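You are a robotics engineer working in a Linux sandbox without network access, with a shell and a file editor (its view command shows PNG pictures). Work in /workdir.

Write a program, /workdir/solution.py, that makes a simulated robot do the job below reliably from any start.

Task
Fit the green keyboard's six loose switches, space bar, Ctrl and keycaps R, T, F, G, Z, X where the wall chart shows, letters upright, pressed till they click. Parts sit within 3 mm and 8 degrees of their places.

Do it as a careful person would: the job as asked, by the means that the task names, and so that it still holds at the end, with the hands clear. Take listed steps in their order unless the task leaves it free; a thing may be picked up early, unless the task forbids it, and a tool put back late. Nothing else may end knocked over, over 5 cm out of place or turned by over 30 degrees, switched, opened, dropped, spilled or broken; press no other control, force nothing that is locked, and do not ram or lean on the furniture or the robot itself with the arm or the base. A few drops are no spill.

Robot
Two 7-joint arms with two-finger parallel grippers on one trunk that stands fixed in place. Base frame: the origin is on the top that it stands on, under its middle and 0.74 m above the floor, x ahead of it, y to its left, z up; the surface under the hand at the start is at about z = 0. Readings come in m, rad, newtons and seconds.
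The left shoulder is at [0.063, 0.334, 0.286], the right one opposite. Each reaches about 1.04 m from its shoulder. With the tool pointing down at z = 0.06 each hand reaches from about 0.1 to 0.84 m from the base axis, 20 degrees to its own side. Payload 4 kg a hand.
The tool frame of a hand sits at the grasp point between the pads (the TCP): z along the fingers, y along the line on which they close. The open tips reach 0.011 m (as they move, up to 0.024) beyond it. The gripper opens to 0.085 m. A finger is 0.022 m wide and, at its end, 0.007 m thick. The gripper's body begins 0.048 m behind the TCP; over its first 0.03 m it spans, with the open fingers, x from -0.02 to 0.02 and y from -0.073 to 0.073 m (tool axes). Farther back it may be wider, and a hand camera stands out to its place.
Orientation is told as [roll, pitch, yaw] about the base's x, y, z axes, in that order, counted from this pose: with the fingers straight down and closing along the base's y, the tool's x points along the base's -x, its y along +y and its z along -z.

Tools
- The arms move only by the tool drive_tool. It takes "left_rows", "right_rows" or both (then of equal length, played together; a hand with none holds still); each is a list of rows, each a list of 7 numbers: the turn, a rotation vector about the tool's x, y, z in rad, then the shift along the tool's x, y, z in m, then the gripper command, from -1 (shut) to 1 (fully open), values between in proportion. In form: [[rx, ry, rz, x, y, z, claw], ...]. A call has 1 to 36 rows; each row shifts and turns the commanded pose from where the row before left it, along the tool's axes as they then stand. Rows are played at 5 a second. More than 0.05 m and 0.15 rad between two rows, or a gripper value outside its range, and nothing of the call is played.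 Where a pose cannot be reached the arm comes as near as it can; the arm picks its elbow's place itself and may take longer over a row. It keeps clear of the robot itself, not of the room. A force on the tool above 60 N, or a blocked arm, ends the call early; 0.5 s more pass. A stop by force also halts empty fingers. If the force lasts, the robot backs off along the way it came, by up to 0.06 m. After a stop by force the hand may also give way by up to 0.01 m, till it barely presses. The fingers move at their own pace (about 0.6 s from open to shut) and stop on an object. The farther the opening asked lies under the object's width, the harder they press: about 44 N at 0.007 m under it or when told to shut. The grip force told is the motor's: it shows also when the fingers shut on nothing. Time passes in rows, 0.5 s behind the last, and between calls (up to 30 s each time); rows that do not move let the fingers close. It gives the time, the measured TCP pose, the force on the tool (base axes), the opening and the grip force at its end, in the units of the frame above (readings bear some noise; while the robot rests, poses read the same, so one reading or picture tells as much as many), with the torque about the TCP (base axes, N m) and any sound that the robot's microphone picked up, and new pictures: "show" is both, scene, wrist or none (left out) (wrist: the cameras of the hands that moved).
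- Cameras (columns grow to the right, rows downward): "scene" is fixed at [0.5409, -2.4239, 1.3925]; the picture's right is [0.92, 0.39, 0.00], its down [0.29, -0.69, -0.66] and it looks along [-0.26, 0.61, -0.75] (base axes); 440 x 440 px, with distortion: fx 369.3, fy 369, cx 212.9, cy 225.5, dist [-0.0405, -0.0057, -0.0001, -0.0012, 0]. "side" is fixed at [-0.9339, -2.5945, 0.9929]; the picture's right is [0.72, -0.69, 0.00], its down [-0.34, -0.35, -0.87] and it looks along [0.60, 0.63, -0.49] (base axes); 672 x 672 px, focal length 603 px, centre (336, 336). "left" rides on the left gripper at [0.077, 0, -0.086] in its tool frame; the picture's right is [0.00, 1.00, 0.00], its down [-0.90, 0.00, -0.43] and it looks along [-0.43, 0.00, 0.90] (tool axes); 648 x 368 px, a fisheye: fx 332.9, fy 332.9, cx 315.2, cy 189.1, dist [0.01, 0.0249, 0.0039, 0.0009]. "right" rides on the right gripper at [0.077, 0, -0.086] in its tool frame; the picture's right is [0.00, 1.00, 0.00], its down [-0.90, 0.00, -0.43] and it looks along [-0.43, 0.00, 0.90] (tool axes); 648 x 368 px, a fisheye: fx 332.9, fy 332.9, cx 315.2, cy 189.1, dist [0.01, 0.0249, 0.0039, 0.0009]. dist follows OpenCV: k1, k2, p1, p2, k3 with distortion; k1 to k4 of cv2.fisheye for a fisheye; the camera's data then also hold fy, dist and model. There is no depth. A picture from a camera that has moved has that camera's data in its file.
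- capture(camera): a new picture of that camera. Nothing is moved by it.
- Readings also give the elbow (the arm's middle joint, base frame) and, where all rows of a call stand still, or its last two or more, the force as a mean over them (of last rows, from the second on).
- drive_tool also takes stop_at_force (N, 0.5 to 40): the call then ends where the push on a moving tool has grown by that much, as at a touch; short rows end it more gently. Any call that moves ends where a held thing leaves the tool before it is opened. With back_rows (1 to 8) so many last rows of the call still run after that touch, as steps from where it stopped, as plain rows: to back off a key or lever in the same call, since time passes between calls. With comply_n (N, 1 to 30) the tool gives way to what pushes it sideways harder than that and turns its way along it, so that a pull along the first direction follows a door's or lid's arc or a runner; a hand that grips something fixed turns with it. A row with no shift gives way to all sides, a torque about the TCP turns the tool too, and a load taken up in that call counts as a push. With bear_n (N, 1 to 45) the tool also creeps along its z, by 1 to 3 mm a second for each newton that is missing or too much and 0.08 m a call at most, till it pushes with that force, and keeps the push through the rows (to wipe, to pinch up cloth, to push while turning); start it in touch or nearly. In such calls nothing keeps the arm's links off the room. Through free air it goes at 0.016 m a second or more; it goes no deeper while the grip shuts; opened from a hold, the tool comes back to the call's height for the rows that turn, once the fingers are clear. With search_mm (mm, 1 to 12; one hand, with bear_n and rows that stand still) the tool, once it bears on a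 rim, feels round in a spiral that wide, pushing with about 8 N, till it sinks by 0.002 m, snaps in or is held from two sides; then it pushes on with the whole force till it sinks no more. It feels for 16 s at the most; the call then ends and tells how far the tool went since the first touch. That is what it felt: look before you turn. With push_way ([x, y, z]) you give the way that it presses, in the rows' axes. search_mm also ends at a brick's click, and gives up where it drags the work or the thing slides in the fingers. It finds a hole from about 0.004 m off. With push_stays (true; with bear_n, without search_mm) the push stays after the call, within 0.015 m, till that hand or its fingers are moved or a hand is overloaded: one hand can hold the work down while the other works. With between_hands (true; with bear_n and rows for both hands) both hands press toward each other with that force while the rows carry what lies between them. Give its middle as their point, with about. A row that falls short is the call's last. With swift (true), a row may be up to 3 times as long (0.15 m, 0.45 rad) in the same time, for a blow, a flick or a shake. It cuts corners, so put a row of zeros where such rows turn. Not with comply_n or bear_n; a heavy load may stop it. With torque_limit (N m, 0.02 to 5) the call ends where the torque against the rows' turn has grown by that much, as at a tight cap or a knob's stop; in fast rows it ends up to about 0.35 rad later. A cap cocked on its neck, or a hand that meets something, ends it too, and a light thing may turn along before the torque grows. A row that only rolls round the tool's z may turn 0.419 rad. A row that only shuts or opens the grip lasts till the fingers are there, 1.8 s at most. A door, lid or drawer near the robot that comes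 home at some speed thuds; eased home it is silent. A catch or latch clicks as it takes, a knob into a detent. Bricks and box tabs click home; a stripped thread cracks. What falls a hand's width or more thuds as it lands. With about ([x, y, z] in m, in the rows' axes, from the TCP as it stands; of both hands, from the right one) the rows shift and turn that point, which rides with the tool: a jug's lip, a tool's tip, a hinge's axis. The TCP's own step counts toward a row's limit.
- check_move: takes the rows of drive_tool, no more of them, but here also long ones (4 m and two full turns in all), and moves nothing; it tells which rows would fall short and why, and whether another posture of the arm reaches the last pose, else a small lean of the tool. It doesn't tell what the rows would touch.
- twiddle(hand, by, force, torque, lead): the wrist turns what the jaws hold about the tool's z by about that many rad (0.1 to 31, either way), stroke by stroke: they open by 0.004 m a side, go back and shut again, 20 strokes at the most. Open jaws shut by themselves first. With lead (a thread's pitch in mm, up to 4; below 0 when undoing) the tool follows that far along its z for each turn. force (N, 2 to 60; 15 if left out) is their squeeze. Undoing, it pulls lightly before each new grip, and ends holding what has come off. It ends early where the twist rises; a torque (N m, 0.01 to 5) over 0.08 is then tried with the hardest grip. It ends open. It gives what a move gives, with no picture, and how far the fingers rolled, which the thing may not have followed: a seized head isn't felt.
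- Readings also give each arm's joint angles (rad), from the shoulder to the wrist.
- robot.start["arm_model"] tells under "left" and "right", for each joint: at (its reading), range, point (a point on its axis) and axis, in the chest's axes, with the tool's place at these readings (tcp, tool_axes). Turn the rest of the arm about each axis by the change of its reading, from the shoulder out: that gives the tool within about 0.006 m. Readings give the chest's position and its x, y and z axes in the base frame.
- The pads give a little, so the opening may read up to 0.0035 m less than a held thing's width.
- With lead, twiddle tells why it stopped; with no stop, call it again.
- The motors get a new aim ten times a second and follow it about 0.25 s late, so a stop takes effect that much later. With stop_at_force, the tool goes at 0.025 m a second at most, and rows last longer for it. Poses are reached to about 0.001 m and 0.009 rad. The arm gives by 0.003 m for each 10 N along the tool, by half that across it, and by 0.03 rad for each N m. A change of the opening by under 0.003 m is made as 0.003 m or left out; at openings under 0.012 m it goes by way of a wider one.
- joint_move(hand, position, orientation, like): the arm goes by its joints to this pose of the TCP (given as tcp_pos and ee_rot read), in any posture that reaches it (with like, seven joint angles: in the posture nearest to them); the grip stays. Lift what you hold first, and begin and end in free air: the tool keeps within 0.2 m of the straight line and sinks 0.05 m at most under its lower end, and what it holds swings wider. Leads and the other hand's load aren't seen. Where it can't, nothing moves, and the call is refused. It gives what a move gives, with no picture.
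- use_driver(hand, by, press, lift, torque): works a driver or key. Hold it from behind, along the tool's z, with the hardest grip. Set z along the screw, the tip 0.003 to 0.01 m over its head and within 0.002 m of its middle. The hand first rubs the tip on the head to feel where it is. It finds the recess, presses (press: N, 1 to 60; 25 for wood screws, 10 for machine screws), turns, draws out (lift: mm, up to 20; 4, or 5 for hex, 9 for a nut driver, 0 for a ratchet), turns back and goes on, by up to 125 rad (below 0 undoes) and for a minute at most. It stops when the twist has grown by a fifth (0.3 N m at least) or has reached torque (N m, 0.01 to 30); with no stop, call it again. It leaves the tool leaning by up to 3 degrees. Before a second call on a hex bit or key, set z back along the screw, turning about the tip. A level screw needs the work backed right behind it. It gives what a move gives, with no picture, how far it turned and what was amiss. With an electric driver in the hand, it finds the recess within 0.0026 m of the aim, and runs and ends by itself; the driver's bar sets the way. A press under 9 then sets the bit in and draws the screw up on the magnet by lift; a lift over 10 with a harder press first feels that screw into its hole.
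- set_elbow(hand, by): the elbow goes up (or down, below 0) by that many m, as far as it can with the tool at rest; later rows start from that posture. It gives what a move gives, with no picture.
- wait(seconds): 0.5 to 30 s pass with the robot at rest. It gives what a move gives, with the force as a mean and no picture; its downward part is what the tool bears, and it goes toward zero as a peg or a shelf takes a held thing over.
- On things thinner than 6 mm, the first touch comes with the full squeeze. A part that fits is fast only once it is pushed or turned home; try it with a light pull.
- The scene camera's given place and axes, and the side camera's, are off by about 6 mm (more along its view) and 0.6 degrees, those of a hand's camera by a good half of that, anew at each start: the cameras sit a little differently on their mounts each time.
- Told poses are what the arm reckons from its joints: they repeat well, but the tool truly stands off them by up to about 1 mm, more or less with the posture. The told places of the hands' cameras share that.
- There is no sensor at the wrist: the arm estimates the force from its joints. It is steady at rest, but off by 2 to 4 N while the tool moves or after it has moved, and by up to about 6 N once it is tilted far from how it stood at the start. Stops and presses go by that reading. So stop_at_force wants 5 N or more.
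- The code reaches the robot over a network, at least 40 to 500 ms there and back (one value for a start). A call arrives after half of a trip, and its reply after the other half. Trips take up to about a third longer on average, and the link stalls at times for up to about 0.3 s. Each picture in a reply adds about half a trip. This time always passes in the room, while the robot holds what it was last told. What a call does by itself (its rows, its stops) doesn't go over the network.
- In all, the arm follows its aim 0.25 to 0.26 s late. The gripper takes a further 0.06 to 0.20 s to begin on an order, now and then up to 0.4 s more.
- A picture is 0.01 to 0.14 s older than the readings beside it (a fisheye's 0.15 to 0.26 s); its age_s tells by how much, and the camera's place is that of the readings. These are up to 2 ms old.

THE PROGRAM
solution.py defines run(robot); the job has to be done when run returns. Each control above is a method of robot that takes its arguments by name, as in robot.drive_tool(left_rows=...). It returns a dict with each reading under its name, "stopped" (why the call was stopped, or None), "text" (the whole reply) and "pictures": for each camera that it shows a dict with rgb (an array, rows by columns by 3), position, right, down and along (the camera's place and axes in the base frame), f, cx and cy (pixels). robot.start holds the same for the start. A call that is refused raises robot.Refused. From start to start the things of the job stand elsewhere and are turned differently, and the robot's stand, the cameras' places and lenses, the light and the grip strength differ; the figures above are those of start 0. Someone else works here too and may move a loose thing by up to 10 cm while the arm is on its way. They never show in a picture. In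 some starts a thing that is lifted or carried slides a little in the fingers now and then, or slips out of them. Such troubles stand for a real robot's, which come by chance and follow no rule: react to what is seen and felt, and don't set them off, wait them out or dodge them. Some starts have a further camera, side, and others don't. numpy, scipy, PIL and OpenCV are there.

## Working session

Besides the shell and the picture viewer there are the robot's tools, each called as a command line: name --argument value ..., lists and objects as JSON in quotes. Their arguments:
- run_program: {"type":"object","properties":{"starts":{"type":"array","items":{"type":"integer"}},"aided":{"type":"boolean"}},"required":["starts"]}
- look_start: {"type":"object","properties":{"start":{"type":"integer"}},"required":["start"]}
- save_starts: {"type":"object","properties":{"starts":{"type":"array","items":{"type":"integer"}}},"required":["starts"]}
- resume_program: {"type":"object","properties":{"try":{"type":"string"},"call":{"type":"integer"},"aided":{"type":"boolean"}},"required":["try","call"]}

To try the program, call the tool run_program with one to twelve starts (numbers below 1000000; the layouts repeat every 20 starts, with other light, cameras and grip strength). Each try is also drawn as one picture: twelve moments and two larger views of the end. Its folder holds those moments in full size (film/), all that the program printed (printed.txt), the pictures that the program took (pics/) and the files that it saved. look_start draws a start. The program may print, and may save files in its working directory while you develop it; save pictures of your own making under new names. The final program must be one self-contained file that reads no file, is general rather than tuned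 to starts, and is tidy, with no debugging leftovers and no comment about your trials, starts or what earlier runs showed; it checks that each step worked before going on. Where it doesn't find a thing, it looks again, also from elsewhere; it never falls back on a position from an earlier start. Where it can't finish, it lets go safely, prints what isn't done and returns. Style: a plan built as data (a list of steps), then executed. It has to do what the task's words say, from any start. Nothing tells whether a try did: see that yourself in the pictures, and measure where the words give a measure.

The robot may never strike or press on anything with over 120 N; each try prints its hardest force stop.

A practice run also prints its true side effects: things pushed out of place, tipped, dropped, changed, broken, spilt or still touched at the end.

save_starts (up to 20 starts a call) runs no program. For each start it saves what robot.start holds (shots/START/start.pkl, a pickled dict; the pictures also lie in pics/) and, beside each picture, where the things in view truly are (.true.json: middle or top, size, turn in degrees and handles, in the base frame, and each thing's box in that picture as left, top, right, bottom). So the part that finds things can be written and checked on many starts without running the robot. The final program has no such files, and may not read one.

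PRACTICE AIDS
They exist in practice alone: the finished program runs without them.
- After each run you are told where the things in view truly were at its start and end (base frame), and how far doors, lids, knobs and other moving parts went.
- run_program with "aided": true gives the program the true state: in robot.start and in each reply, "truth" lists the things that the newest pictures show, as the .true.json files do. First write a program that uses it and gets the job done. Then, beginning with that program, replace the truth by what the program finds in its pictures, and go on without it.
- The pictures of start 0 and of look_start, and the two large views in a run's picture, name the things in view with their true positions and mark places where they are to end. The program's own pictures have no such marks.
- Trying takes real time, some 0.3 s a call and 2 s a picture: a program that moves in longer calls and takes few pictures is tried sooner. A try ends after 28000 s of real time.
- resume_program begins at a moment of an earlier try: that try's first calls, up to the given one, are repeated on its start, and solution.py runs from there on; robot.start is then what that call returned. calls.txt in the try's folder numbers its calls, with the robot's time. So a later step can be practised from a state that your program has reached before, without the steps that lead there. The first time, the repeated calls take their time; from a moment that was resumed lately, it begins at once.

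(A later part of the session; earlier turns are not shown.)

```bash
cd /workdir && wc -l src/*.py && cat mk.sh && cat src/a_core.py
```

```text
   314 src/a_core.py
   237 src/b_keyboard.py
   330 src/c_parts.py
    55 src/d_chart.py
   157 src/e_grasps.py
     1 src/ex.py
    39 src/ex_drop.py
    49 src/ex_scan.py
    23 src/exlib.py
   731 src/f_job.py
    54 src/g_plan.py
  1990 total
if [ "$1" = final ]; then cat src/[a-h]_*.py | grep -v '# dbg$' > solution.py
else cat src/[a-h]_*.py src/exlib.py src/${1:-ex}.py > solution.py; fi
python -c "import solution"
"""Fit the loose switches and keycaps to the keyboard as the wall chart shows.

The right hand does the work and its camera does the measuring; the left hand is
parked.  Lengths are in metres and angles in radians, in the robot's base frame.
"""
from contextlib import suppress
from dataclasses import dataclass, field, replace
from itertools import cycle, product
from typing import Callable

import cv2
import numpy as np
from scipy import ndimage
from scipy.optimize import least_squares
from scipy.spatial.transform import Rotation

MM = 0.001
UP = np.array([0.0, 0.0, 1.0])
DOWN = np.diag([-1.0, 1.0, -1.0])
TIP = 24 * MM                                # fingertips beyond the TCP, jaws nearly shut
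WRIST = 0.334                                # from the wrist to the fingertips
SHOULDER = np.array([0.063, -0.334, 0.286])  # the right one
REACH = (0.258, 0.715)                       # of the wrist from the shoulder, with the elbow free of its stops
OPEN_PLACE = np.array([0.42, -0.18, 0.1])    # where the right hand can turn every way
SAFE_HEIGHT = 50 * MM                        # of the fingertips; whatever they hold clears the keycaps
CAMERA_MOUNT = np.array([0.077, 0.0, -0.086])
CAMERA_AXES = Rotation.from_rotvec([0, -0.4445, 0]).as_matrix() @ np.array(
    [[0.0, -1.0, 0.0], [1.0, 0.0, 0.0], [0.0, 0.0, 1.0]])


class Trouble(Exception):
    """A step did not work out."""


def spin(yaw):
    c, s = np.cos(yaw), np.sin(yaw)
    return np.array([[c, -s, 0.0], [s, c, 0.0], [0.0, 0.0, 1.0]])


def attitude(yaw=0.0, pitch=0.0, roll=0.0):
    """Tool axes for an orientation as the robot tells it."""
    return Rotation.from_euler("xyz", [roll, pitch, yaw]).as_matrix() @ DOWN


def full_turn(turn):
    """[yaw, lean, roll] of a turn that may be given as a yaw alone."""
    return np.array([turn, 0.0, 0.0] if np.isscalar(turn) else turn, float)


def wrap(angle, period=2 * np.pi):
    return (angle + period / 2) % period - period / 2


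def at_height(point, z):
    return np.array([point[0], point[1], z])


def apart(a, b):
    """Distance of two points as seen from above."""
    return float(np.hypot(a[0] - b[0], a[1] - b[1]))


def bearing(point):
    """Direction of a point from the right shoulder."""
    return float(np.arctan2(*(point - SHOULDER)[1::-1]))


def wrist_allows(point, yaw):
    """Whether the right wrist has that yaw in its range at a point."""
    return -5.7 < yaw - bearing(point) < -0.3


def stretch(tip, turn=0.0):
    """How far the right wrist is from its shoulder in a pose."""
    return np.linalg.norm(tip - WRIST * attitude(*full_turn(turn))[:, 2] - SHOULDER)


def within_reach(tip, turn):
    """Whether the right arm can stretch, fold and twist for a pose, with its camera clear of the left arm's foot."""
    axes = attitude(*full_turn(turn))
    return (REACH[0] < stretch(tip, turn) < REACH[1] and wrist_allows(tip - WRIST * axes[:, 2], full_turn(turn)[0])
            and apart(tip + axes @ CAMERA_MOUNT, SHOULDER * [1, -1, 1]) > 0.085)


# ---------------------------------------------------------------- pictures

class View:
    """A picture of a hand's fisheye camera, with the camera's pose."""

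    GRIPPER = np.array([[262, 208], [364, 208], [398, 262], [470, 300], [535, 368],
                        [90, 368], [155, 300], [228, 262]], np.int32)

    def __init__(self, picture, mount_error=np.zeros(6)):
        self.picture = picture
        self.rgb = picture["rgb"].astype(np.float32)
        axes = np.column_stack([picture["right"], picture["down"], picture["along"]])
        self.told_axes = Rotation.from_matrix(axes).as_matrix()
        self.told_place = np.array(picture["position"])
        self.tool_axes = self.told_axes @ CAMERA_AXES.T
        self.tcp = self.told_place - self.tool_axes @ CAMERA_MOUNT
        self.tip = self.tcp + TIP * self.tool_axes[:, 2]
        self.yaw = np.arctan2(-self.tool_axes[0, 1], self.tool_axes[1, 1])
        self.free = np.zeros(self.rgb.shape[:2], np.uint8)
        self.free[3:-3, 3:-3] = 1
        cv2.fillPoly(self.free, [self.GRIPPER], 0)
        self.correct(mount_error)

    def correct(self, mount_error):
        self.axes = self.told_axes @ Rotation.from_rotvec(mount_error[3:]).as_matrix()
        self.place = self.told_place + self.told_axes @ mount_error[:3]
        return self

    def project(self, points):
        pic, k = self.picture, self.picture["dist"]
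        local = (points - self.place) @ self.axes
        radius = np.hypot(local[..., 0], local[..., 1]) + 1e-12
        angle = np.arctan2(radius, local[..., 2])
        a2 = angle * angle
        scale = angle * (1 + a2 * (k[0] + a2 * (k[1] + a2 * (k[2] + a2 * k[3])))) / radius
        return np.stack([pic["f"] * local[..., 0] * scale + pic["cx"],
                         pic["fy"] * local[..., 1] * scale + pic["cy"]], -1)

    def on_level(self, point, z):
        """The point at height z that is seen in line with the given one."""
        ray = point - self.place
        return self.place + ray * (z - self.place[2]) / ray[..., 2:]

    def sample(self, points):
        """Colours at a 2-D array of points."""
        pixels = self.project(points).astype(np.float32)
        return np.maximum(cv2.remap(self.rgb, pixels, None, cv2.INTER_CUBIC), 0)

    def shows(self, points):
        """Which points lie in the picture and clear of the gripper."""
        pixels = np.rint(self.project(points)).astype(int)
        rows, columns = self.free.shape
        return self.free[np.clip(pixels[..., 1], 0, rows - 1),
                         np.clip(pixels[..., 0], 0, columns - 1)] > 0


def patch(centre, yaw, half_width, half_height, step):
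    """Grid of points on a level plane; the yaw's direction is up in it."""
    across, along = (np.arange(-round(h / step), round(h / step) + 1) * step
                     for h in (half_width, half_height))
    axes = spin(yaw)
    return centre - across[None, :, None] * axes[:, 1] - along[:, None, None] * axes[:, 0]


# ---------------------------------------------------------------- motion

class Arm:
    """Moves one hand's fingertips to absolute poses: a point and [yaw, lean, roll]."""

    def __init__(self, robot, side):
        self.robot, self.side = robot, side
        self.mount_error = np.zeros(6)
        self.claw, self.turn = 1.0, np.zeros(3)
        self.heard = ""
        self.reply = robot.start
        self.offset, self.looks = np.zeros(3), 0      # from the told TCP to the camera's idea of it
        self.resync()

    def read(self, name):
        return np.array(self.reply[f"{self.side}_{name}"])

    @property
    def axes(self):
        return attitude(*self.read("ee_rot")[::-1])

    @property
    def tip(self):
        """Where the fingertips are, in the frame of the camera's told poses."""
        return self.read("tcp_pos") + self.offset + TIP * self.axes[:, 2]

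    @property
    def opening(self):
        return float(self.read("opening"))

    def resync(self):
        """Take the measured pose as the commanded one."""
        self.aim, self.trim = self.tip, np.zeros(3)
        self.turn = self.turn + wrap(self.read("ee_rot")[::-1] - self.turn)

    def row(self, start, end):
        before, after = attitude(*start[3:]), attitude(*end[3:])
        turn = Rotation.from_matrix(before.T @ after).as_rotvec()
        shift = before.T @ (end[:3] - start[:3] - TIP * (after - before)[:, 2])
        return [*map(float, turn), *map(float, shift), self.claw]

    def rows(self, tip, turn=None, step=0.04):
        """Rows that take the fingertips along a straight line; a turn may be a yaw alone."""
        start = np.array([*self.aim, *self.turn])
        self.aim, self.turn = tip + self.trim, self.turn if turn is None else full_turn(turn)
        way = np.array([*self.aim, *self.turn]) - start
        count = int(np.ceil(max(np.linalg.norm(way[:3]) / step, np.linalg.norm(way[3:]) / 0.13, 1e-6)))
        return [self.row(start + way * k / count, start + way * (k + 1) / count) for k in range(count)]

    def call(self, control, **arguments):
        try:
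            self.reply = control(**arguments)
        except self.robot.Refused as refusal:
            self.resync()
            raise Trouble(f"a move was refused: {refusal}") from None
        self.heard += " ".join(line for line in self.reply["text"].splitlines() if line.startswith("heard"))
        trace(self)  # dbg
        if self.reply["stopped"] or "out of reach" in self.reply["text"]:
            self.resync()
            raise Trouble(f"the {self.side} arm stopped: {self.reply['stopped'] or 'a pose is out of its reach'}")

    def play(self, rows, rest=1, **options):
        rows = rows + [[0.0] * 6 + [self.claw]] * rest
        for first in range(0, len(rows), 36):
            self.call(self.robot.drive_tool, **{self.side + "_rows": rows[first:first + 36]},
                      **(options if first + 36 >= len(rows) else {}))

    def move(self, tip, turn=None, step=0.04, rest=1):
        self.play(self.rows(tip, turn, step), rest)

    def set_jaws(self, width):
        """Ask for an opening; the next rows carry the order."""
        self.claw = float(np.clip(width / 0.0425 - 1, -1, 1))

    def jaws(self, width, rest=3):
        self.set_jaws(width)
        self.play([], rest)

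    def settle(self, tip, turn=None, tolerance=0.25 * MM, tries=4):
        """Move to a point in free air and take out what the joints' friction leaves."""
        self.move(tip, turn, step=0.01)
        for _ in range(tries):
            error = tip - self.tip
            if np.linalg.norm(error) < tolerance:
                break
            self.trim = np.clip(self.trim + 0.7 * error, -1.5 * MM, 1.5 * MM)
            self.move(tip)

    def lower_to(self, tip):
        """Creep down to a point without overshooting it; tells whether it is reached."""
        self.move(tip + 0.6 * MM * UP, step=1.5 * MM)
        for _ in range(5):
            short = self.tip[2] - tip[2]
            if short < 0.15 * MM:
                break
            self.move(self.aim - self.trim - min(short, 0.5 * MM) * UP)
        return self.tip[2] < tip[2] + 0.7 * MM

    def ease(self):
        """Rise in small steps until the fingers bear on nothing."""
        pressed = self.tip[2]
        for _ in range(8):
            self.move(self.aim - self.trim + 0.5 * MM * UP)
            if self.tip[2] > pressed + 0.25 * MM:
                break

    def feel_down(self, lowest):
        """From rest in free air, go down in small steps until the fingertips stop following."""
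        lag = self.tip[2] - self.aim[2]
        for _ in range(20):
            if self.tip[2] < lowest + 0.4 * MM:
                break
            self.move(self.aim - self.trim - min(self.tip[2] - lowest, 1.8 * MM) * UP)
            if self.tip[2] - self.aim[2] > lag + 1.6 * MM:
                return self.move(at_height(self.aim - self.trim, self.tip[2] - lag - self.trim[2] + 0.3 * MM))

    def squeeze(self):
        """Shut the jaws in small steps until they hold something; tells whether they do."""
        for width in np.arange(self.opening - 3.5 * MM, 5 * MM, -3.5 * MM):
            self.jaws(width, 2)
            if self.grips():
                self.jaws(self.opening - 3 * MM, 2)
                break
        return self.grips()

    def grips(self):
        """Whether the jaws are kept open by something between them."""
        return self.read("grip_force") > 8 and self.opening > (self.claw + 1) * 0.0425 + 0.8 * MM

    def travel(self, tip, turn, height=SAFE_HEIGHT):
        """Rows that go up, across at a safe height and down; round about, if the straight way is out of reach."""
        self.trim = np.zeros(3)
        rows = self.rows(at_height(self.aim, height), step=0.015) if self.aim[2] < height - MM else []
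        over, turn = at_height(tip, max(height, tip[2])), full_turn(turn)
        way = np.linspace([*self.aim, *self.turn], [*over, *turn], 12)
        reached = [within_reach(pose[:3], pose[3:]) for pose in way]
        if reached[0] and reached[-1] and not all(reached):
            note('  detour', mm(self.aim), mm(over), self.turn.round(2), turn.round(2))  # dbg
            rows += self.rows(at_height(self.aim, max(self.aim[2], SAFE_HEIGHT)), step=0.015)
            for step in (self.turn, self.turn[0], turn[0], turn):
                rows += self.rows(OPEN_PLACE, step, 0.03)
            rows += self.rows(at_height(over, max(over[2], SAFE_HEIGHT)), step=0.03)
        rows += self.rows(over, turn, 0.03)
        return rows + (self.rows(tip, step=0.015) if tip[2] < height else [])

    def look(self, rows=()):
        """Play rows that end in free air, and take a picture."""
        self.play(list(rows), 2, show="wrist")
        view = View(self.reply["pictures"][self.side], self.mount_error)
        self.looks += 1
        change = (view.tcp - self.read("tcp_pos") - self.offset) / self.looks
        self.offset, self.aim = self.offset + change, self.aim + change
        twist = wrap(self.read("ee_rot")[::-1] - self.turn)
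        if np.linalg.norm(twist) > 0.012:
            note('off turn', twist.round(3))  # dbg
            self.turn = self.turn + 0.6 * twist
        if np.linalg.norm(self.aim - self.tip) > 2 * MM:
            self.aim, self.trim = self.tip, np.zeros(3)
        return view

    def keep_elbow_up(self):
        if self.read("elbow")[2] < 0.43 and stretch(self.tip) < 0.66:
            note('elbow', self.read("elbow"))  # dbg
            self.move(at_height(self.aim, max(self.aim[2], SAFE_HEIGHT + 0.02)), step=0.015)
            self.call(self.robot.set_elbow, hand=self.side, by=0.15)
            note('elbow', self.read("elbow"), mm(self.aim - self.tip))  # dbg
```

```bash
cd /workdir && cat src/f_job.py
```

```text
# ---------------------------------------------------------------- the job

CHART_POSES = ((0.44, 0.06, 0.39), (0.44, -0.06, 0.42), (0.44, 0.18, 0.36), (0.36, 0.06, 0.44))
TABLE_PLACES = ((0.41, -0.2), (0.25, -0.2))  # of the fingertips, to see the table to the right of the keyboard
SURVEYS = ((*TABLE_PLACES, (0.25, 0.17), (0.41, 0.17)),
           ((0.45, 0.08), (0.33, 0.22), (0.2, 0.1), (0.33, 0.0), (0.21, -0.12), (0.34, -0.22), (0.47, -0.12)))
SURVEY_HEIGHT = 0.16
EMPTY_SOCKETS = np.array([0, -0.09, 0])      # their middle, in the keyboard's frame
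# Over the empty sockets: the fingertips' place, and their yaw.
CALIBRATION_POSES = (((0.04, -0.03, 0.08), 0), ((0, 0, 0.03), 0.5), ((0, 0, 0.03), -0.8),
                     ((0, 0, 0.03), -2.0), ((0, 0, 0.03), -3.0))
OVERHEAD = np.array([55 * MM, 0, 0])         # from a point to the fingertips, with the camera above the point
# Where the shut fingers press, in mm from a key's middle, to stay off its neighbours.
PRESS_ASIDE = {"Home": (0, 1), "R": (2, 0), "T": (2, 0), "F": (-2, 0), "G": (-2, 0), "Z": (-2, 0), "X": (0, -2)}
TAPS = 16
ROLLS = 8


def face_of(kind):
    return "switch" if kind in COLOURS else kind


@dataclass
class Hold:
    """A part in the jaws: its pose relative to the hand."""
    kind: str
    top: np.ndarray
    yaw: float


@dataclass(eq=False)
class Errand:
    """A part that is to go onto a key, and how far it has come."""
    kind: str
    key: str
    tries: int = 0
    presses: int = 0
    lifted: bool = False
    placed: bool = False
    place: np.ndarray = None                 # where it was last known to be, once touched
    before: list = field(default_factory=list)        # views of its way, from before it was carried
    left: list = field(default_factory=list)          # places that it was taken from or sought at in vain
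    quarters: list = field(default_factory=list)      # turns of the hand that it has been grasped with

    def __str__(self):
        return f"{self.kind} switch on {self.key}" if self.kind in COLOURS else f"{self.key} keycap"


class Job:
    def __init__(self, robot):
        self.robot, self.arm = robot, Arm(robot, "right")
        self.keyboard = Keyboard()
        self.chart, self.tints = {}, None
        self.loose, self.trays = [], []      # parts that stand upright on the table or in a tray; the trays
        self.tray_leeway = 42 * MM           # by how much a tray may still be slid
        self.errand = None
        self.taken_at = None                 # the grasp with which the jaws took what they hold
        self.hold = None
        self.surveys = cycle(SURVEYS)

    # ------------------------------------------------------------ getting ready

    def park_left_hand(self):
        left = Arm(self.robot, "left")
        left.set_jaws(0)
        yaw = 1.0 + 0.4 * left.read("joint angles")[6]
        left.play(left.rows(np.array([0.3, left.tip[1], 0.33])) + left.rows(np.array([0.2, 0.6, 0.33]), yaw))

    def read_chart(self):
        self.arm.set_jaws(0)
        for place in CHART_POSES:
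            self.chart = read_chart(self.arm.look(self.arm.rows(np.array(place), (0, -1.4, 0))), self.keyboard.sockets)
            if self.chart:
                return
        raise Trouble("the wall chart is not made out")

    def survey(self, places):
        self.arm.set_jaws(0)
        return [self.arm.look(self.arm.travel(at_height(place, SURVEY_HEIGHT), 0, SURVEY_HEIGHT)) for place in places]

    def find_keyboard(self, views, setbacks=(0,)):
        """Find the keyboard in some views, then look at it from above; gives that view.

        The camera is moved along its axis by the one of the setbacks that fits best.
        """
        arm, keyboard = self.arm, self.keyboard
        _, centre, yaw = keyboard.match(views, np.array([0.3, 0.05, 0]), 0.25, np.arange(-0.6, 0.61, 0.06))
        view = arm.look(arm.travel(centre + spin(yaw) @ [0.03, 0, 0.13], yaw))
        fits = [(*keyboard.match([view.correct(error)], centre, 0.05, yaw + np.arange(-5, 6) * 0.02), error)
                for error in arm.mount_error - np.outer(setbacks, np.eye(6)[2])]
        score, centre, yaw, error = max(fits, key=lambda fit: fit[0])
        note('kb', score, mm(centre), yaw, mm(error))  # dbg
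        if score < 0.13:
            raise Trouble("the keyboard is not found")
        keyboard.centre, keyboard.yaw, arm.mount_error = centre, yaw, error
        return view.correct(error)

    def study_table(self):
        """Find the keyboard, calibrate the camera on it, and note the loose parts and their trays."""
        arm, keyboard = self.arm, self.keyboard
        overview = self.survey(next(self.surveys))
        self.tints = table_tints(overview)
        views = [self.find_keyboard(overview, np.arange(-12, 13, 4) * MM)]
        views += [arm.look(arm.rows(keyboard.to_base(EMPTY_SOCKETS + place), keyboard.yaw + yaw))
                  for place, yaw in CALIBRATION_POSES]
        if max(keyboard.match([view], keyboard.centre, 10 * MM, [keyboard.yaw])[0] for view in views[-2:]) < 0.14:
            raise Trouble("the keyboard is no longer where it was")
        plate = keyboard.to_base(EMPTY_SOCKETS + 9 * MM * UP)
        arm.play(arm.travel(plate, keyboard.yaw, plate[2] + 0.02))
        height = self.touch(at_height(plate, PLATE))
        if abs(height - PLATE) > 1.9 * MM:
            raise Trouble("the keyboard's plate is not felt where it was seen")
        keyboard.centre = at_height(keyboard.centre, height)
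        arm.mount_error = calibrate(views, keyboard, arm.mount_error)
        note('cal', mm(arm.mount_error), mm(keyboard.centre, 2), keyboard.yaw); np.save('cal.npy', [*arm.mount_error, *keyboard.centre, keyboard.yaw])  # dbg
        self.note_parts([view.correct(arm.mount_error) for view in overview])
        for part, view in product(self.loose, overview):
            known = any(apart(part.top, tray.top) < 0.06 for tray in self.trays)
            if not known and part.kind not in ("Space", "Ctrl") and view.shows(part.top):
                self.note_tray(view, part.top)
        note('trays', [mm(t.top, 0) for t in self.trays])  # dbg

    # ------------------------------------------------------------ finding parts

    def note_parts(self, views):
        seen = []
        for view in views:
            seen += spot_small_parts(view, 14 * MM, lambda point: not self.keyboard.covers(point), self.tints)
            seen += spot_green_parts(view, KEYCAP.height, self.keyboard, self.tints)
        self.loose = []
        for part in sorted(seen, key=lambda part: -part.score):
            if all(apart(part.top, other.top) > 9 * MM for other in self.loose):
                self.loose.append(part)
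        note('loose', ' '.join(part.kind for part in self.loose))  # dbg

    def note_tray(self, view, point):
        tray = find_tray(view, point)
        if tray:
            self.trays = [tray] + [other for other in self.trays if apart(other.top, tray.top) > 0.11]
        return tray

    def look_down_on(self, point, facing=0.0, lowest=SAFE_HEIGHT):
        """A close view with the camera above a point."""
        self.arm.set_jaws(9 * MM)
        for height, yaw in product(lowest + np.array([0, 0.03, 0.07, 0.13]), facing - np.array([0, 0.6, 1.2, 1.8])):
            tip = at_height(point + spin(yaw) @ OVERHEAD, height)
            if within_reach(tip, yaw) and tip[0] > 0.17:
                return self.arm.look(self.arm.travel(tip, yaw, height))
        raise Trouble("the camera cannot be brought over the part")

    def look_at(self, part):
        """The space bar only fits into a close view when it lies about crosswise in it."""
        facing = wrap(part.yaw + 1, np.pi) - 1
        return self.look_down_on(part.top, facing if part.kind == "Space" and facing < -0.7 else 0.0)

    def recognise(self, view, part, reach, within=0.6):
        """The same part in another view, or None."""
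        if part.kind == "Space":
            found = fit_outline(view, part, greenness, (reach, 2 * MM, 1.5 * MM))
        else:
            found = identify(view, part.top, [face_of(part.kind)], reach, part.yaw, within)
        return found if is_sure(found) else None

    def find(self, kind):
        """Look closely at a loose part of a kind, searching the table anew if need be; gives it and the view."""
        near = 0 * UP if self.errand.place is None else self.errand.place
        for attempt in range(3):
            if attempt:
                self.note_parts(self.survey(next(self.surveys)))
            alike = [part for part in self.loose if face_of(part.kind) == face_of(kind)]
            for guess in sorted(alike, key=lambda part: (part.kind != kind, apart(part.top, near))):
                view = self.look_at(guess)
                part = self.recognise(view, guess, 5 * MM)
                note(' seen', guess.kind, part and (part.kind, round(part.score, 2)))  # dbg
                self.loose = [other for other in self.loose if other is not guess] + [part] * bool(part)
                if part and part.kind == kind:
                    return part, view
        raise Trouble(f"no loose {kind} is to be seen")

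    def surroundings(self, view, point):
        """Boxes for what is under and near a point, and the yaw of the tray or keyboard there."""
        tray = None if self.keyboard.covers(point) else self.note_tray(view, point)
        near = spot_small_parts(view, 14 * MM, lambda other: 9 * MM < apart(other, point) < 0.06
                                and not self.keyboard.covers(other), self.tints)
        near += [part for part in self.loose if part.kind in ("Space", "Ctrl") and 9 * MM < apart(part.top, point)]
        boxes = [box for other in near for box in part_box(other)] + [Box(0 * UP, 0, (9, 9))]
        boxes += [box for other in self.trays if apart(other.top, point) < 0.11 for box in tray_boxes(other)]
        if self.keyboard.covers(point, 0.04):
            boxes += keyboard_boxes(self.keyboard, point)
        return boxes, (tray or self.keyboard).yaw

    def bare_spot(self, kind, near, suits):
        """A place on the table with room for a part and the fingers around it."""
        views = self.survey(TABLE_PLACES)
        self.errand.before += views
        points = patch(np.array([0.32, -0.18, 0]), 0, 0.27, 0.19, 2 * MM)
        radii = np.array([72, 66] if kind == "Space" else [60, 40]) * MM
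        for picky, radius in product((True, False), radii):
            for spot in sorted(bare_spots(views, points, radius, self.tints), key=lambda spot: apart(spot, near)):
                if apart(spot, SHOULDER) > 0.28 and (suits(spot) or not picky):
                    return spot
        raise Trouble("there is no bare place on the table")

    # ------------------------------------------------------------ picking up

    def grasp_yaws(self, part):
        """Yaws of the hand that suit both the part and its key, with costs; one that was tried costs more."""
        quarters = {"Space": (-1, 1, -3), "Ctrl": (-1, -2, 0, -3)}.get(part.kind, (0, -1, -2, -3))
        key, yaws = self.keyboard.key(self.errand.key), []
        for quarter in quarters:
            turn = quarter * np.pi / 2
            if within_reach(key, self.keyboard.yaw + turn) or part.kind == "Space":
                cost = 1.5 * len(yaws) + 2.5 * self.errand.quarters.count(quarter % 4)
                yaws += [(yaw, cost) for yaw in wrap(part.yaw + turn) - np.array([0, 2 * np.pi])
                         if wrist_allows(part.top, yaw)]
        if not yaws:
            raise Trouble(f"the wrist cannot turn to the {part.kind}")
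        return sorted(yaws, key=lambda option: option[1])[:3]

    def touch(self, top):
        """Feel for the height of a top with the fingertips."""
        self.arm.move(top + 2.5 * MM * UP, step=0.01, rest=0)
        self.arm.move(top - 2.5 * MM * UP, step=2 * MM)
        return self.arm.tip[2]

    def note_way(self, part, view):
        """Look along the way that a part is going to be carried, to know it should the part fall."""
        errand = self.errand
        if not errand.left or apart(part.top, errand.left[0]) > 0.03:
            end = self.keyboard.to_base(np.array([-0.055, KEYS[errand.key][1], 0]))
            count = int(np.ceil(np.linalg.norm((end - part.top)[:2] / [0.11, 0.2])))
            errand.left = [part.top]
            errand.before = [view] + [self.look_down_on(point, lowest=0.09)
                                      for point in np.linspace(end, part.top, count, endpoint=False)]

    def pick_up(self):
        arm, kind = self.arm, self.errand.kind
        part, view = self.find(kind)
        if not within_reach(part.top, bearing(part.top) - np.pi):
            tray = self.note_tray(view, part.top)
            self.draw_nearer(tray) if tray else self.fetch(part, view)
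            part, view = self.find(kind)
        self.note_way(part, view)
        boxes, square = self.surroundings(view, part.top)
        part.top = view.on_level(part.top, ground(part.top, boxes) + SHAPES[kind].height)
        if kind in COLOURS:
            part.yaw = square + wrap(part.yaw - square, np.pi / 2)
        poses = plan_grasp(part, self.grasp_yaws(part), boxes, square)
        yaw = poses[0].turn[0] - part.yaw
        self.errand.quarters.append(round(yaw / (np.pi / 2)) % 4)
        view = arm.look(arm.travel(part.top + 30 * MM * UP, poses[0].turn[0]))
        again = self.recognise(view, part, 3 * MM) if kind != "Space" else part
        if not again:
            raise Trouble(f"the {kind} is no longer where it was")
        height = self.touch(again.top)
        if abs(height - part.top[2]) > 1.9 * MM:
            note(' felt', mm(height - part.top[2]))  # dbg
            raise Trouble(f"the {kind} is not felt where it was seen")
        shift = (view.on_level(again.top, height) if kind != "Space" else at_height(part.top, height)) - part.top
        note(' pick', kind, 'seen-shift', mm(shift), 'turn', np.degrees(poses[0].turn - [part.yaw, 0, 0]).round(), 'clear', mm([pose.clearance(boxes) for pose in poses]))  # dbg
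        poses = [replace(pose, tip=pose.tip + shift, top=pose.top + shift) for pose in poses]
        self.take_over(part)
        self.close_on(poses)
        self.hold = Hold(kind, arm.axes.T @ (poses[-1].top - arm.tip), -yaw)
        arm.move(poses[-1].tip + 8 * MM * UP, step=4 * MM, rest=0)

    def take_over(self, part):
        """From here on the part may be moved."""
        self.loose = [other for other in self.loose if other is not part]
        self.errand.place = part.top

    def close_on(self, poses):
        """Go in through the poses of a grasp and squeeze; checks that the part is between the jaws."""
        arm, entry, grasp = self.arm, poses[0], poses[-1]
        start = entry.tip - (entry.top[2] - entry.tip[2] + 3 * MM) * attitude(*entry.turn)[:, 2]
        arm.move(start + 2 * MM * UP, rest=0)
        arm.set_jaws(entry.opening)
        arm.move(start + 2 * MM * UP, entry.turn, rest=2)
< truncated lines 281-457 >
...te(' astray', mm(guess.top), part and (part.kind, round(part.score, 2), mm(part.top).tolist()), T(self, guess.top))  # dbg
        known = [other.top for other in self.loose]
        if guess.kind in COLOURS:
            known += [self.keyboard.key(name) for name in set(KEYS) - self.keyboard.sockets]
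        if not part or any(apart(part.top, place) < 5 * MM for place in known):
            return None, False, boxes
        return part, not self.keyboard.covers(part.top, 12 * MM) and self.is_upright(view, part), boxes

    def retrieve(self):
        """Find a part that has been touched or dropped, and leave it standing upright off the keyboard."""
        errand = self.errand
        lost_at = errand.place
        part, ready, boxes = self.look_for(Part(errand.kind, lost_at, self.keyboard.yaw))
        guess = part or self.likeliest_change()
        if not guess:
            return
        if not part:
            part, ready, boxes = self.look_for(guess)
        if not ready or errand.tries % 4 == 3:
            self.salvage(part or guess, bool(part) or errand.kind == "Space", boxes)
            part = self.stand_up(at_height(errand.place, 0))
        self.loose.append(part)
        errand.place = part.top
        if face_of(part.kind) != face_of(errand.kind):
            errand.place = lost_at
            raise Trouble(f"that was the {part.kind}")

    def salvage(self, part, yaw_known, boxes):
        """Take a part from wherever it lies to the bare table."""
        square = part.yaw + np.pi / 2
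        yaws = np.arange(-3.3, 0.7, np.pi / 12)
        yaws += wrap(square - yaws[0], np.pi / 12)
        askew = np.abs(wrap(yaws - square, np.pi if part.kind == "Space" else np.pi / 2))
        costs = askew * (30 if yaw_known else 1) * MM + 0.3 * MM * np.abs(yaws + 1 + 0.8 * (self.errand.tries % 3 - 1))
        grasp = plan_salvage(part, boxes, [option for option in zip(yaws, costs) if option[1] < 5 * MM])
        spot = self.bare_spot(part.kind, part.top, lambda spot: apart(spot, SHOULDER) > 0.35)
        self.errand.left.append(part.top)
        self.grab(grasp)
        self.set_down(at_height(spot, 2 * MM), bearing(spot) - 1.25)

    def free_hand(self):
        """After a trouble: put back what the jaws still hold, and raise them."""
        arm, grasp, errand = self.arm, self.taken_at, self.errand
        try:
            if grasp and arm.grips():
                self.set_down(grasp.tip, grasp.turn)
                errand.place = grasp.top
        finally:
            if self.taken_at:
                errand.place, self.taken_at = arm.tip, None
                errand.placed = errand.kind not in COLOURS and apart(arm.tip, self.keyboard.key(errand.key)) < 10 * MM
            if arm.grips():
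                arm.jaws(arm.opening + 4 * MM)
            arm.move(at_height(arm.aim, max(arm.aim[2], SAFE_HEIGHT)), step=0.01, rest=0)

    # ------------------------------------------------------------ fitting

    def sight_keyboard(self, key, offset, turn):
        """Go to a pose near a key, given in the keyboard's frame, and measure the keyboard from there."""
        arm, keyboard = self.arm, self.keyboard
        marks = keyboard.socket_edges if key in self.chart else keyboard.stem_offsets
        for second_look in (False, True):
            tip = keyboard.to_base(KEYS[key] + offset)
            view = arm.look(arm.travel(tip, keyboard.yaw + turn, tip[2]))
            score, centre, _ = keyboard.match([view], keyboard.centre, 0.11, [keyboard.yaw])
            before = keyboard.centre  # dbg
            unmoved = score > 0.1 and apart(centre, keyboard.centre) < 5 * MM
            if unmoved and (keyboard.refine(view, marks) or second_look):
                note('  kb', round(score, 2), mm(keyboard.centre - before)[:2])  # dbg
                return view
            note('  kb lost', round(score, 2), mm(centre - before))  # dbg
            view = arm.look(arm.travel(keyboard.to_base(np.array([0.03, 0, 0.18])), keyboard.yaw))
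            keyboard.refine(self.find_keyboard([view]), keyboard.socket_edges)
        raise Trouble("the keyboard cannot be measured")

    def measure_hold(self, view):
        """Where a view shows the part in the jaws, and how far it falls short of showing it well."""
        hold = self.hold
        if not self.arm.grips():
            raise Trouble(f"the {hold.kind} has left the jaws")
        part = Part(hold.kind, view.tip + view.tool_axes @ hold.top, view.yaw + hold.yaw)
        if hold.kind in COLOURS:
            part, enough = fit_outline(view, part, paleness, (3 * MM, MM, MM)), 0.93
        elif hold.kind == "Space":
            part, enough = fit_outline(view, part, greenness, (4 * MM, 1.5 * MM)), 0.5
        else:
            part = identify(view, part.top, [hold.kind], 4 * MM, part.yaw, 0.3)
            enough = 0.6 if hold.kind == "Ctrl" else 0.75
        top = view.tool_axes.T @ (part.top - view.tip)
        note('  hold', mm(hold.top), mm(top), round(part.score, 2), round(wrap(part.yaw - view.yaw - hold.yaw), 3))  # dbg
        return top, max(enough - part.score, 0) + (abs(top[1]) > 1.5 * MM)

    def update_hold(self, view):
        """Measure the part in the jaws, turning the hand to the light if it lies in shadow."""
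        arm, hold, yaw = self.arm, self.hold, self.arm.turn[0]
        sightings = [self.measure_hold(view)]
        for twist in (-0.8, 0.5):
            if sightings[-1][1] and wrist_allows(arm.tip, yaw + twist):
                sightings.append(self.measure_hold(arm.look(arm.rows(arm.aim, yaw + twist))))
        top, doubt = min(sightings, key=lambda sighting: sighting[1])
        if doubt > 0.12:
            top = hold.top * [1, 0, 1]
        if hold.kind == "Space":
            top[0] = 0
        elif hold.kind not in COLOURS:
            # A keycap that has slid down looks as if it had slid away from the slanted camera; meet it half way.
            top[0] -= np.clip(top[0] - hold.top[0] - MM, 0, MM)
        hold.top = top

    def carry_height(self, key):
        """Height over the plate of the fingertips when the held part just clears what is on its way."""
        keyboard, hold = self.keyboard, self.hold
        way = np.linspace(self.arm.tip, keyboard.key(key), 30)
        over_caps = hold.kind not in COLOURS or any(
            apart(point, keyboard.key(name)) < 0.04 for point in way for name in keyboard.caps)
        return (CAP_TOP if over_caps else STEM) + 4 * MM + SHAPES[hold.kind].height + hold.top[2]

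    def bring_over(self, key):
        """Carry the part to its key; gives the way from the fingertips to the part's top."""
        arm, keyboard, hold = self.arm, self.keyboard, self.hold
        period = np.pi if hold.kind == "Space" else 2 * np.pi
        turn = wrap(-hold.yaw + period / 2 - 0.5, period) - period / 2 + 0.5
        height = self.carry_height(key)
        camera_outside = key not in self.chart and spin(turn)[:, 0] @ KEYS[key] < -5 * MM
        self.update_hold(self.sight_keyboard(key, height * UP + camera_outside * spin(turn) @ OVERHEAD, turn))
        yaw = keyboard.yaw + turn
        lead = attitude(yaw) @ hold.top
        arm.move(keyboard.key(key, height) - at_height(lead, 0), yaw, step=0.02, rest=0)
        return lead

    def tap(self, point):
        """Lift the held switch and set it down lightly at a point, coming from one side; gives where it lands."""
        arm = self.arm
        arm.play(arm.rows(at_height(arm.aim, point[2] + 1.5 * MM)) + arm.rows(point + np.array([2, 2, 2]) * MM)
                 + arm.rows(point + 1.5 * MM * UP, step=1.5 * MM) + arm.rows(point - 1.8 * MM * UP, step=1.2 * MM))
        if not arm.grips():
            raise Trouble("the switch has left the jaws")
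        return arm.tip

    def insert_switch(self, key):
        """Tap the held switch on the plate, each time where the socket most likely is, until it sinks in."""
        arm, keyboard = self.arm, self.keyboard
        for _ in range(2):
            lead = self.bring_over(key)
            tip = keyboard.key(key, SWITCH.height) - lead
            arm.move(tip + 4 * MM * UP, step=0.015, rest=0)
            beside = tip + np.array([1.5, 1.5, 0]) * MM
            landed = self.tap(beside)
            slack, plate = at_height(beside - landed, 0), landed[2]
            # A switch that meets the plate early hangs lower in the jaws, so is farther from the slanted camera.
            tip = at_height(tip + 0.65 * (plate - tip[2]) * arm.axes[:, 0], plate)
            out = [f'dz {mm(plate - beside[2])} slack {mm(slack)[:2]}']  # dbg
            places = patch(np.zeros(3), 0, 2 * MM, 2 * MM, 0.1 * MM)
            likely = 1 / (1 + (np.linalg.norm(places, axis=-1) / (0.6 * MM)) ** 2) ** 2
            for _ in range(TAPS):
                target = tip + places.reshape(-1, 3)[cv2.blur(likely, (5, 5)).argmax()]
                landed = self.tap(at_height(target + slack, plate))
                out.append(' '.join(map(str, mm(target - tip)[:2])) + '>' + ' '.join(map(str, mm(landed - tip))))  # dbg
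                if landed[2] < plate - 0.75 * MM:
                    note('  sunk', len(out) - 1, '|'.join(out))  # dbg
                    return self.let_go()
                plate = max(plate, landed[2])
                slack = np.clip(slack + 0.5 * at_height(target - landed, 0), -2.5 * MM, 2.5 * MM)
                likely[np.all(np.abs(tip + places - landed)[..., :2] < 0.25 * MM, -1)] *= 0.15
            note('  not sunk', '|'.join(out))  # dbg
        raise Trouble(f"the switch does not sink into the socket of {key}")

    def set_keycap(self, key):
        """Let the held keycap down onto its stem, the fingers staying above the keycaps around it."""
        arm, keyboard = self.arm, self.keyboard
        lead = self.bring_over(key)
        tip = keyboard.key(key, CAP_TOP + MM) - lead
        if key in LETTERS:
            tip[2] = keyboard.centre[2] + CAP_TOP + 0.7 * MM
        tip, _ = MISPLACE(self, tip, arm.turn[0])  # dbg
        arm.settle(tip + 2 * MM * UP)
        arm.move(tip, step=MM)
        note('  set', mm(arm.tip - tip), arm.read("contact_force")[2])  # dbg
        if not arm.grips():
            raise Trouble("the keycap has left the jaws")
        self.let_go()

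    def misfit(self, view, kind, key):
        """How a view shows a part to be off its key: shift and turn; None if it does not show it there."""
        keyboard = self.keyboard
        place = Part(kind, keyboard.key(key, HOUSING + MM if kind in COLOURS else CAP_TOP), keyboard.yaw)
        part = self.recognise(view, place, 4 * MM)
        note('  on key', part and (part.kind, round(part.score, 2), mm(keyboard.to_own(part.top) - KEYS[key])[:2].tolist(), float(round(np.degrees(part.yaw - place.yaw), 1))))  # dbg
        return part and (part.top - place.top, wrap(part.yaw - place.yaw))

    def inspect(self, kind, key):
        self.arm.set_jaws(0)
        return self.misfit(self.sight_keyboard(key, at_height(OVERHEAD, SAFE_HEIGHT - PLATE), 0), kind, key)

    def seat(self, kind, key):
        """Whether a part that was let go sits on its key; a keycap that sits askew is nudged into place."""
        misfit, leeway = self.inspect(kind, key), 0.6 if self.errand.presses else 1.0
        for _ in range(3):
            if kind in COLOURS or not misfit or is_within(misfit, 1.3 * MM * leeway, 6 * leeway):
                break
            if not MAY_NUDGE(self): break  # dbg
            self.nudge(kind, key, *misfit)
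            misfit = self.inspect(kind, key)
        return is_within(misfit, 2.6 * MM, 7)

    def poise(self, kind, key, shift=0 * UP, twist=0.0):
        """Bring the shut fingers over a part on its key, clear of the neighbours; gives their place and yaw."""
        arm, keyboard = self.arm, self.keyboard
        above = (STEM if kind in COLOURS else CAP_TOP) + 4 * MM
        tip = keyboard.to_base(KEYS[key] + [*np.multiply(PRESS_ASIDE.get(key, (0, 0)), MM), above])
        yaw = keyboard.yaw - np.pi / 2 * (kind in COLOURS or key in ("Space", "Ctrl", "X"))
        arm.set_jaws(0)
        arm.play(arm.travel(tip + shift + 5 * MM * UP, yaw + twist), 0)
        arm.settle(tip + shift)
        return tip, yaw

    def nudge(self, kind, key, shift, twist):
        """Slide a keycap on its stem, which is pushed only part of the way down."""
        tip, yaw = self.poise(kind, key, shift, 0.7 * twist)
        light = self.keyboard.centre[2] + CAP_TOP - 0.7 * MM
        self.arm.lower_to(at_height(tip + shift, light))
        self.arm.settle(at_height(tip, light), yaw)
        note('  nudge', mm(self.arm.tip - at_height(tip, light)), self.arm.read("contact_force"))  # dbg
        self.arm.move(tip, step=2 * MM, rest=0)

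    def press(self, kind, key):
        """Press ever harder until the part snaps in."""
        arm = self.arm
        tip, _ = self.poise(kind, key)
        seated = self.keyboard.centre[2] + (HOUSING if kind in COLOURS else CAP_TOP - 3 * MM)
        arm.heard = ""
        out = []  # dbg
        for overtravel in np.array([2, 5, 7, 9, 11, 13]) * MM:
            arm.move(at_height(tip, seated - overtravel), step=2 * MM)
            out.append((float(mm(arm.tip[2] - self.keyboard.centre[2])), float(arm.read("contact_force")[2])))  # dbg
            if "snap" in arm.heard:
                break
        note('  press', arm.heard, out)  # dbg
        arm.move(tip, step=4 * MM, rest=0)
        if "snap" not in arm.heard:
            self.errand.presses += 1
            self.errand.placed = self.errand.presses % 3 > 0
            raise Trouble(f"{key} did not click home")

    def fit(self, errand):
        """One try at fitting a part; it goes on from where the try before has left the part."""
        self.errand, kind, key = errand, errand.kind, errand.key
        note('==', kind, key, errand.tries, self.arm.reply['time'])  # dbg
        try:
            self.arm.keep_elbow_up()
            if not (errand.placed and self.seat(kind, key)):
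                errand.placed = False
                if errand.place is not None:
                    self.retrieve()
                self.pick_up()
                DROP(self)  # dbg
                (self.insert_switch if kind in COLOURS else self.set_keycap)(key)
                errand.placed, errand.place = True, self.keyboard.key(key)
                if not self.seat(kind, key):
                    raise Trouble("it does not sit on its key")
            self.press(kind, key)
        finally:
            errand.tries += 1
        (self.keyboard.sockets.discard if kind in COLOURS else self.keyboard.caps.add)(key)

    def check(self, errand):
        if not is_within(self.inspect(errand.kind, errand.key), 3 * MM, 8):
            raise Trouble("it is not seen in its place")

    def withdraw(self):
        self.arm.play(self.arm.travel(np.array([0.33, -0.12, 0.2]), -0.3))


def is_within(misfit, distance, degrees):
    return bool(misfit) and np.linalg.norm(misfit[0]) < distance and abs(misfit[1]) < np.radians(degrees)
```

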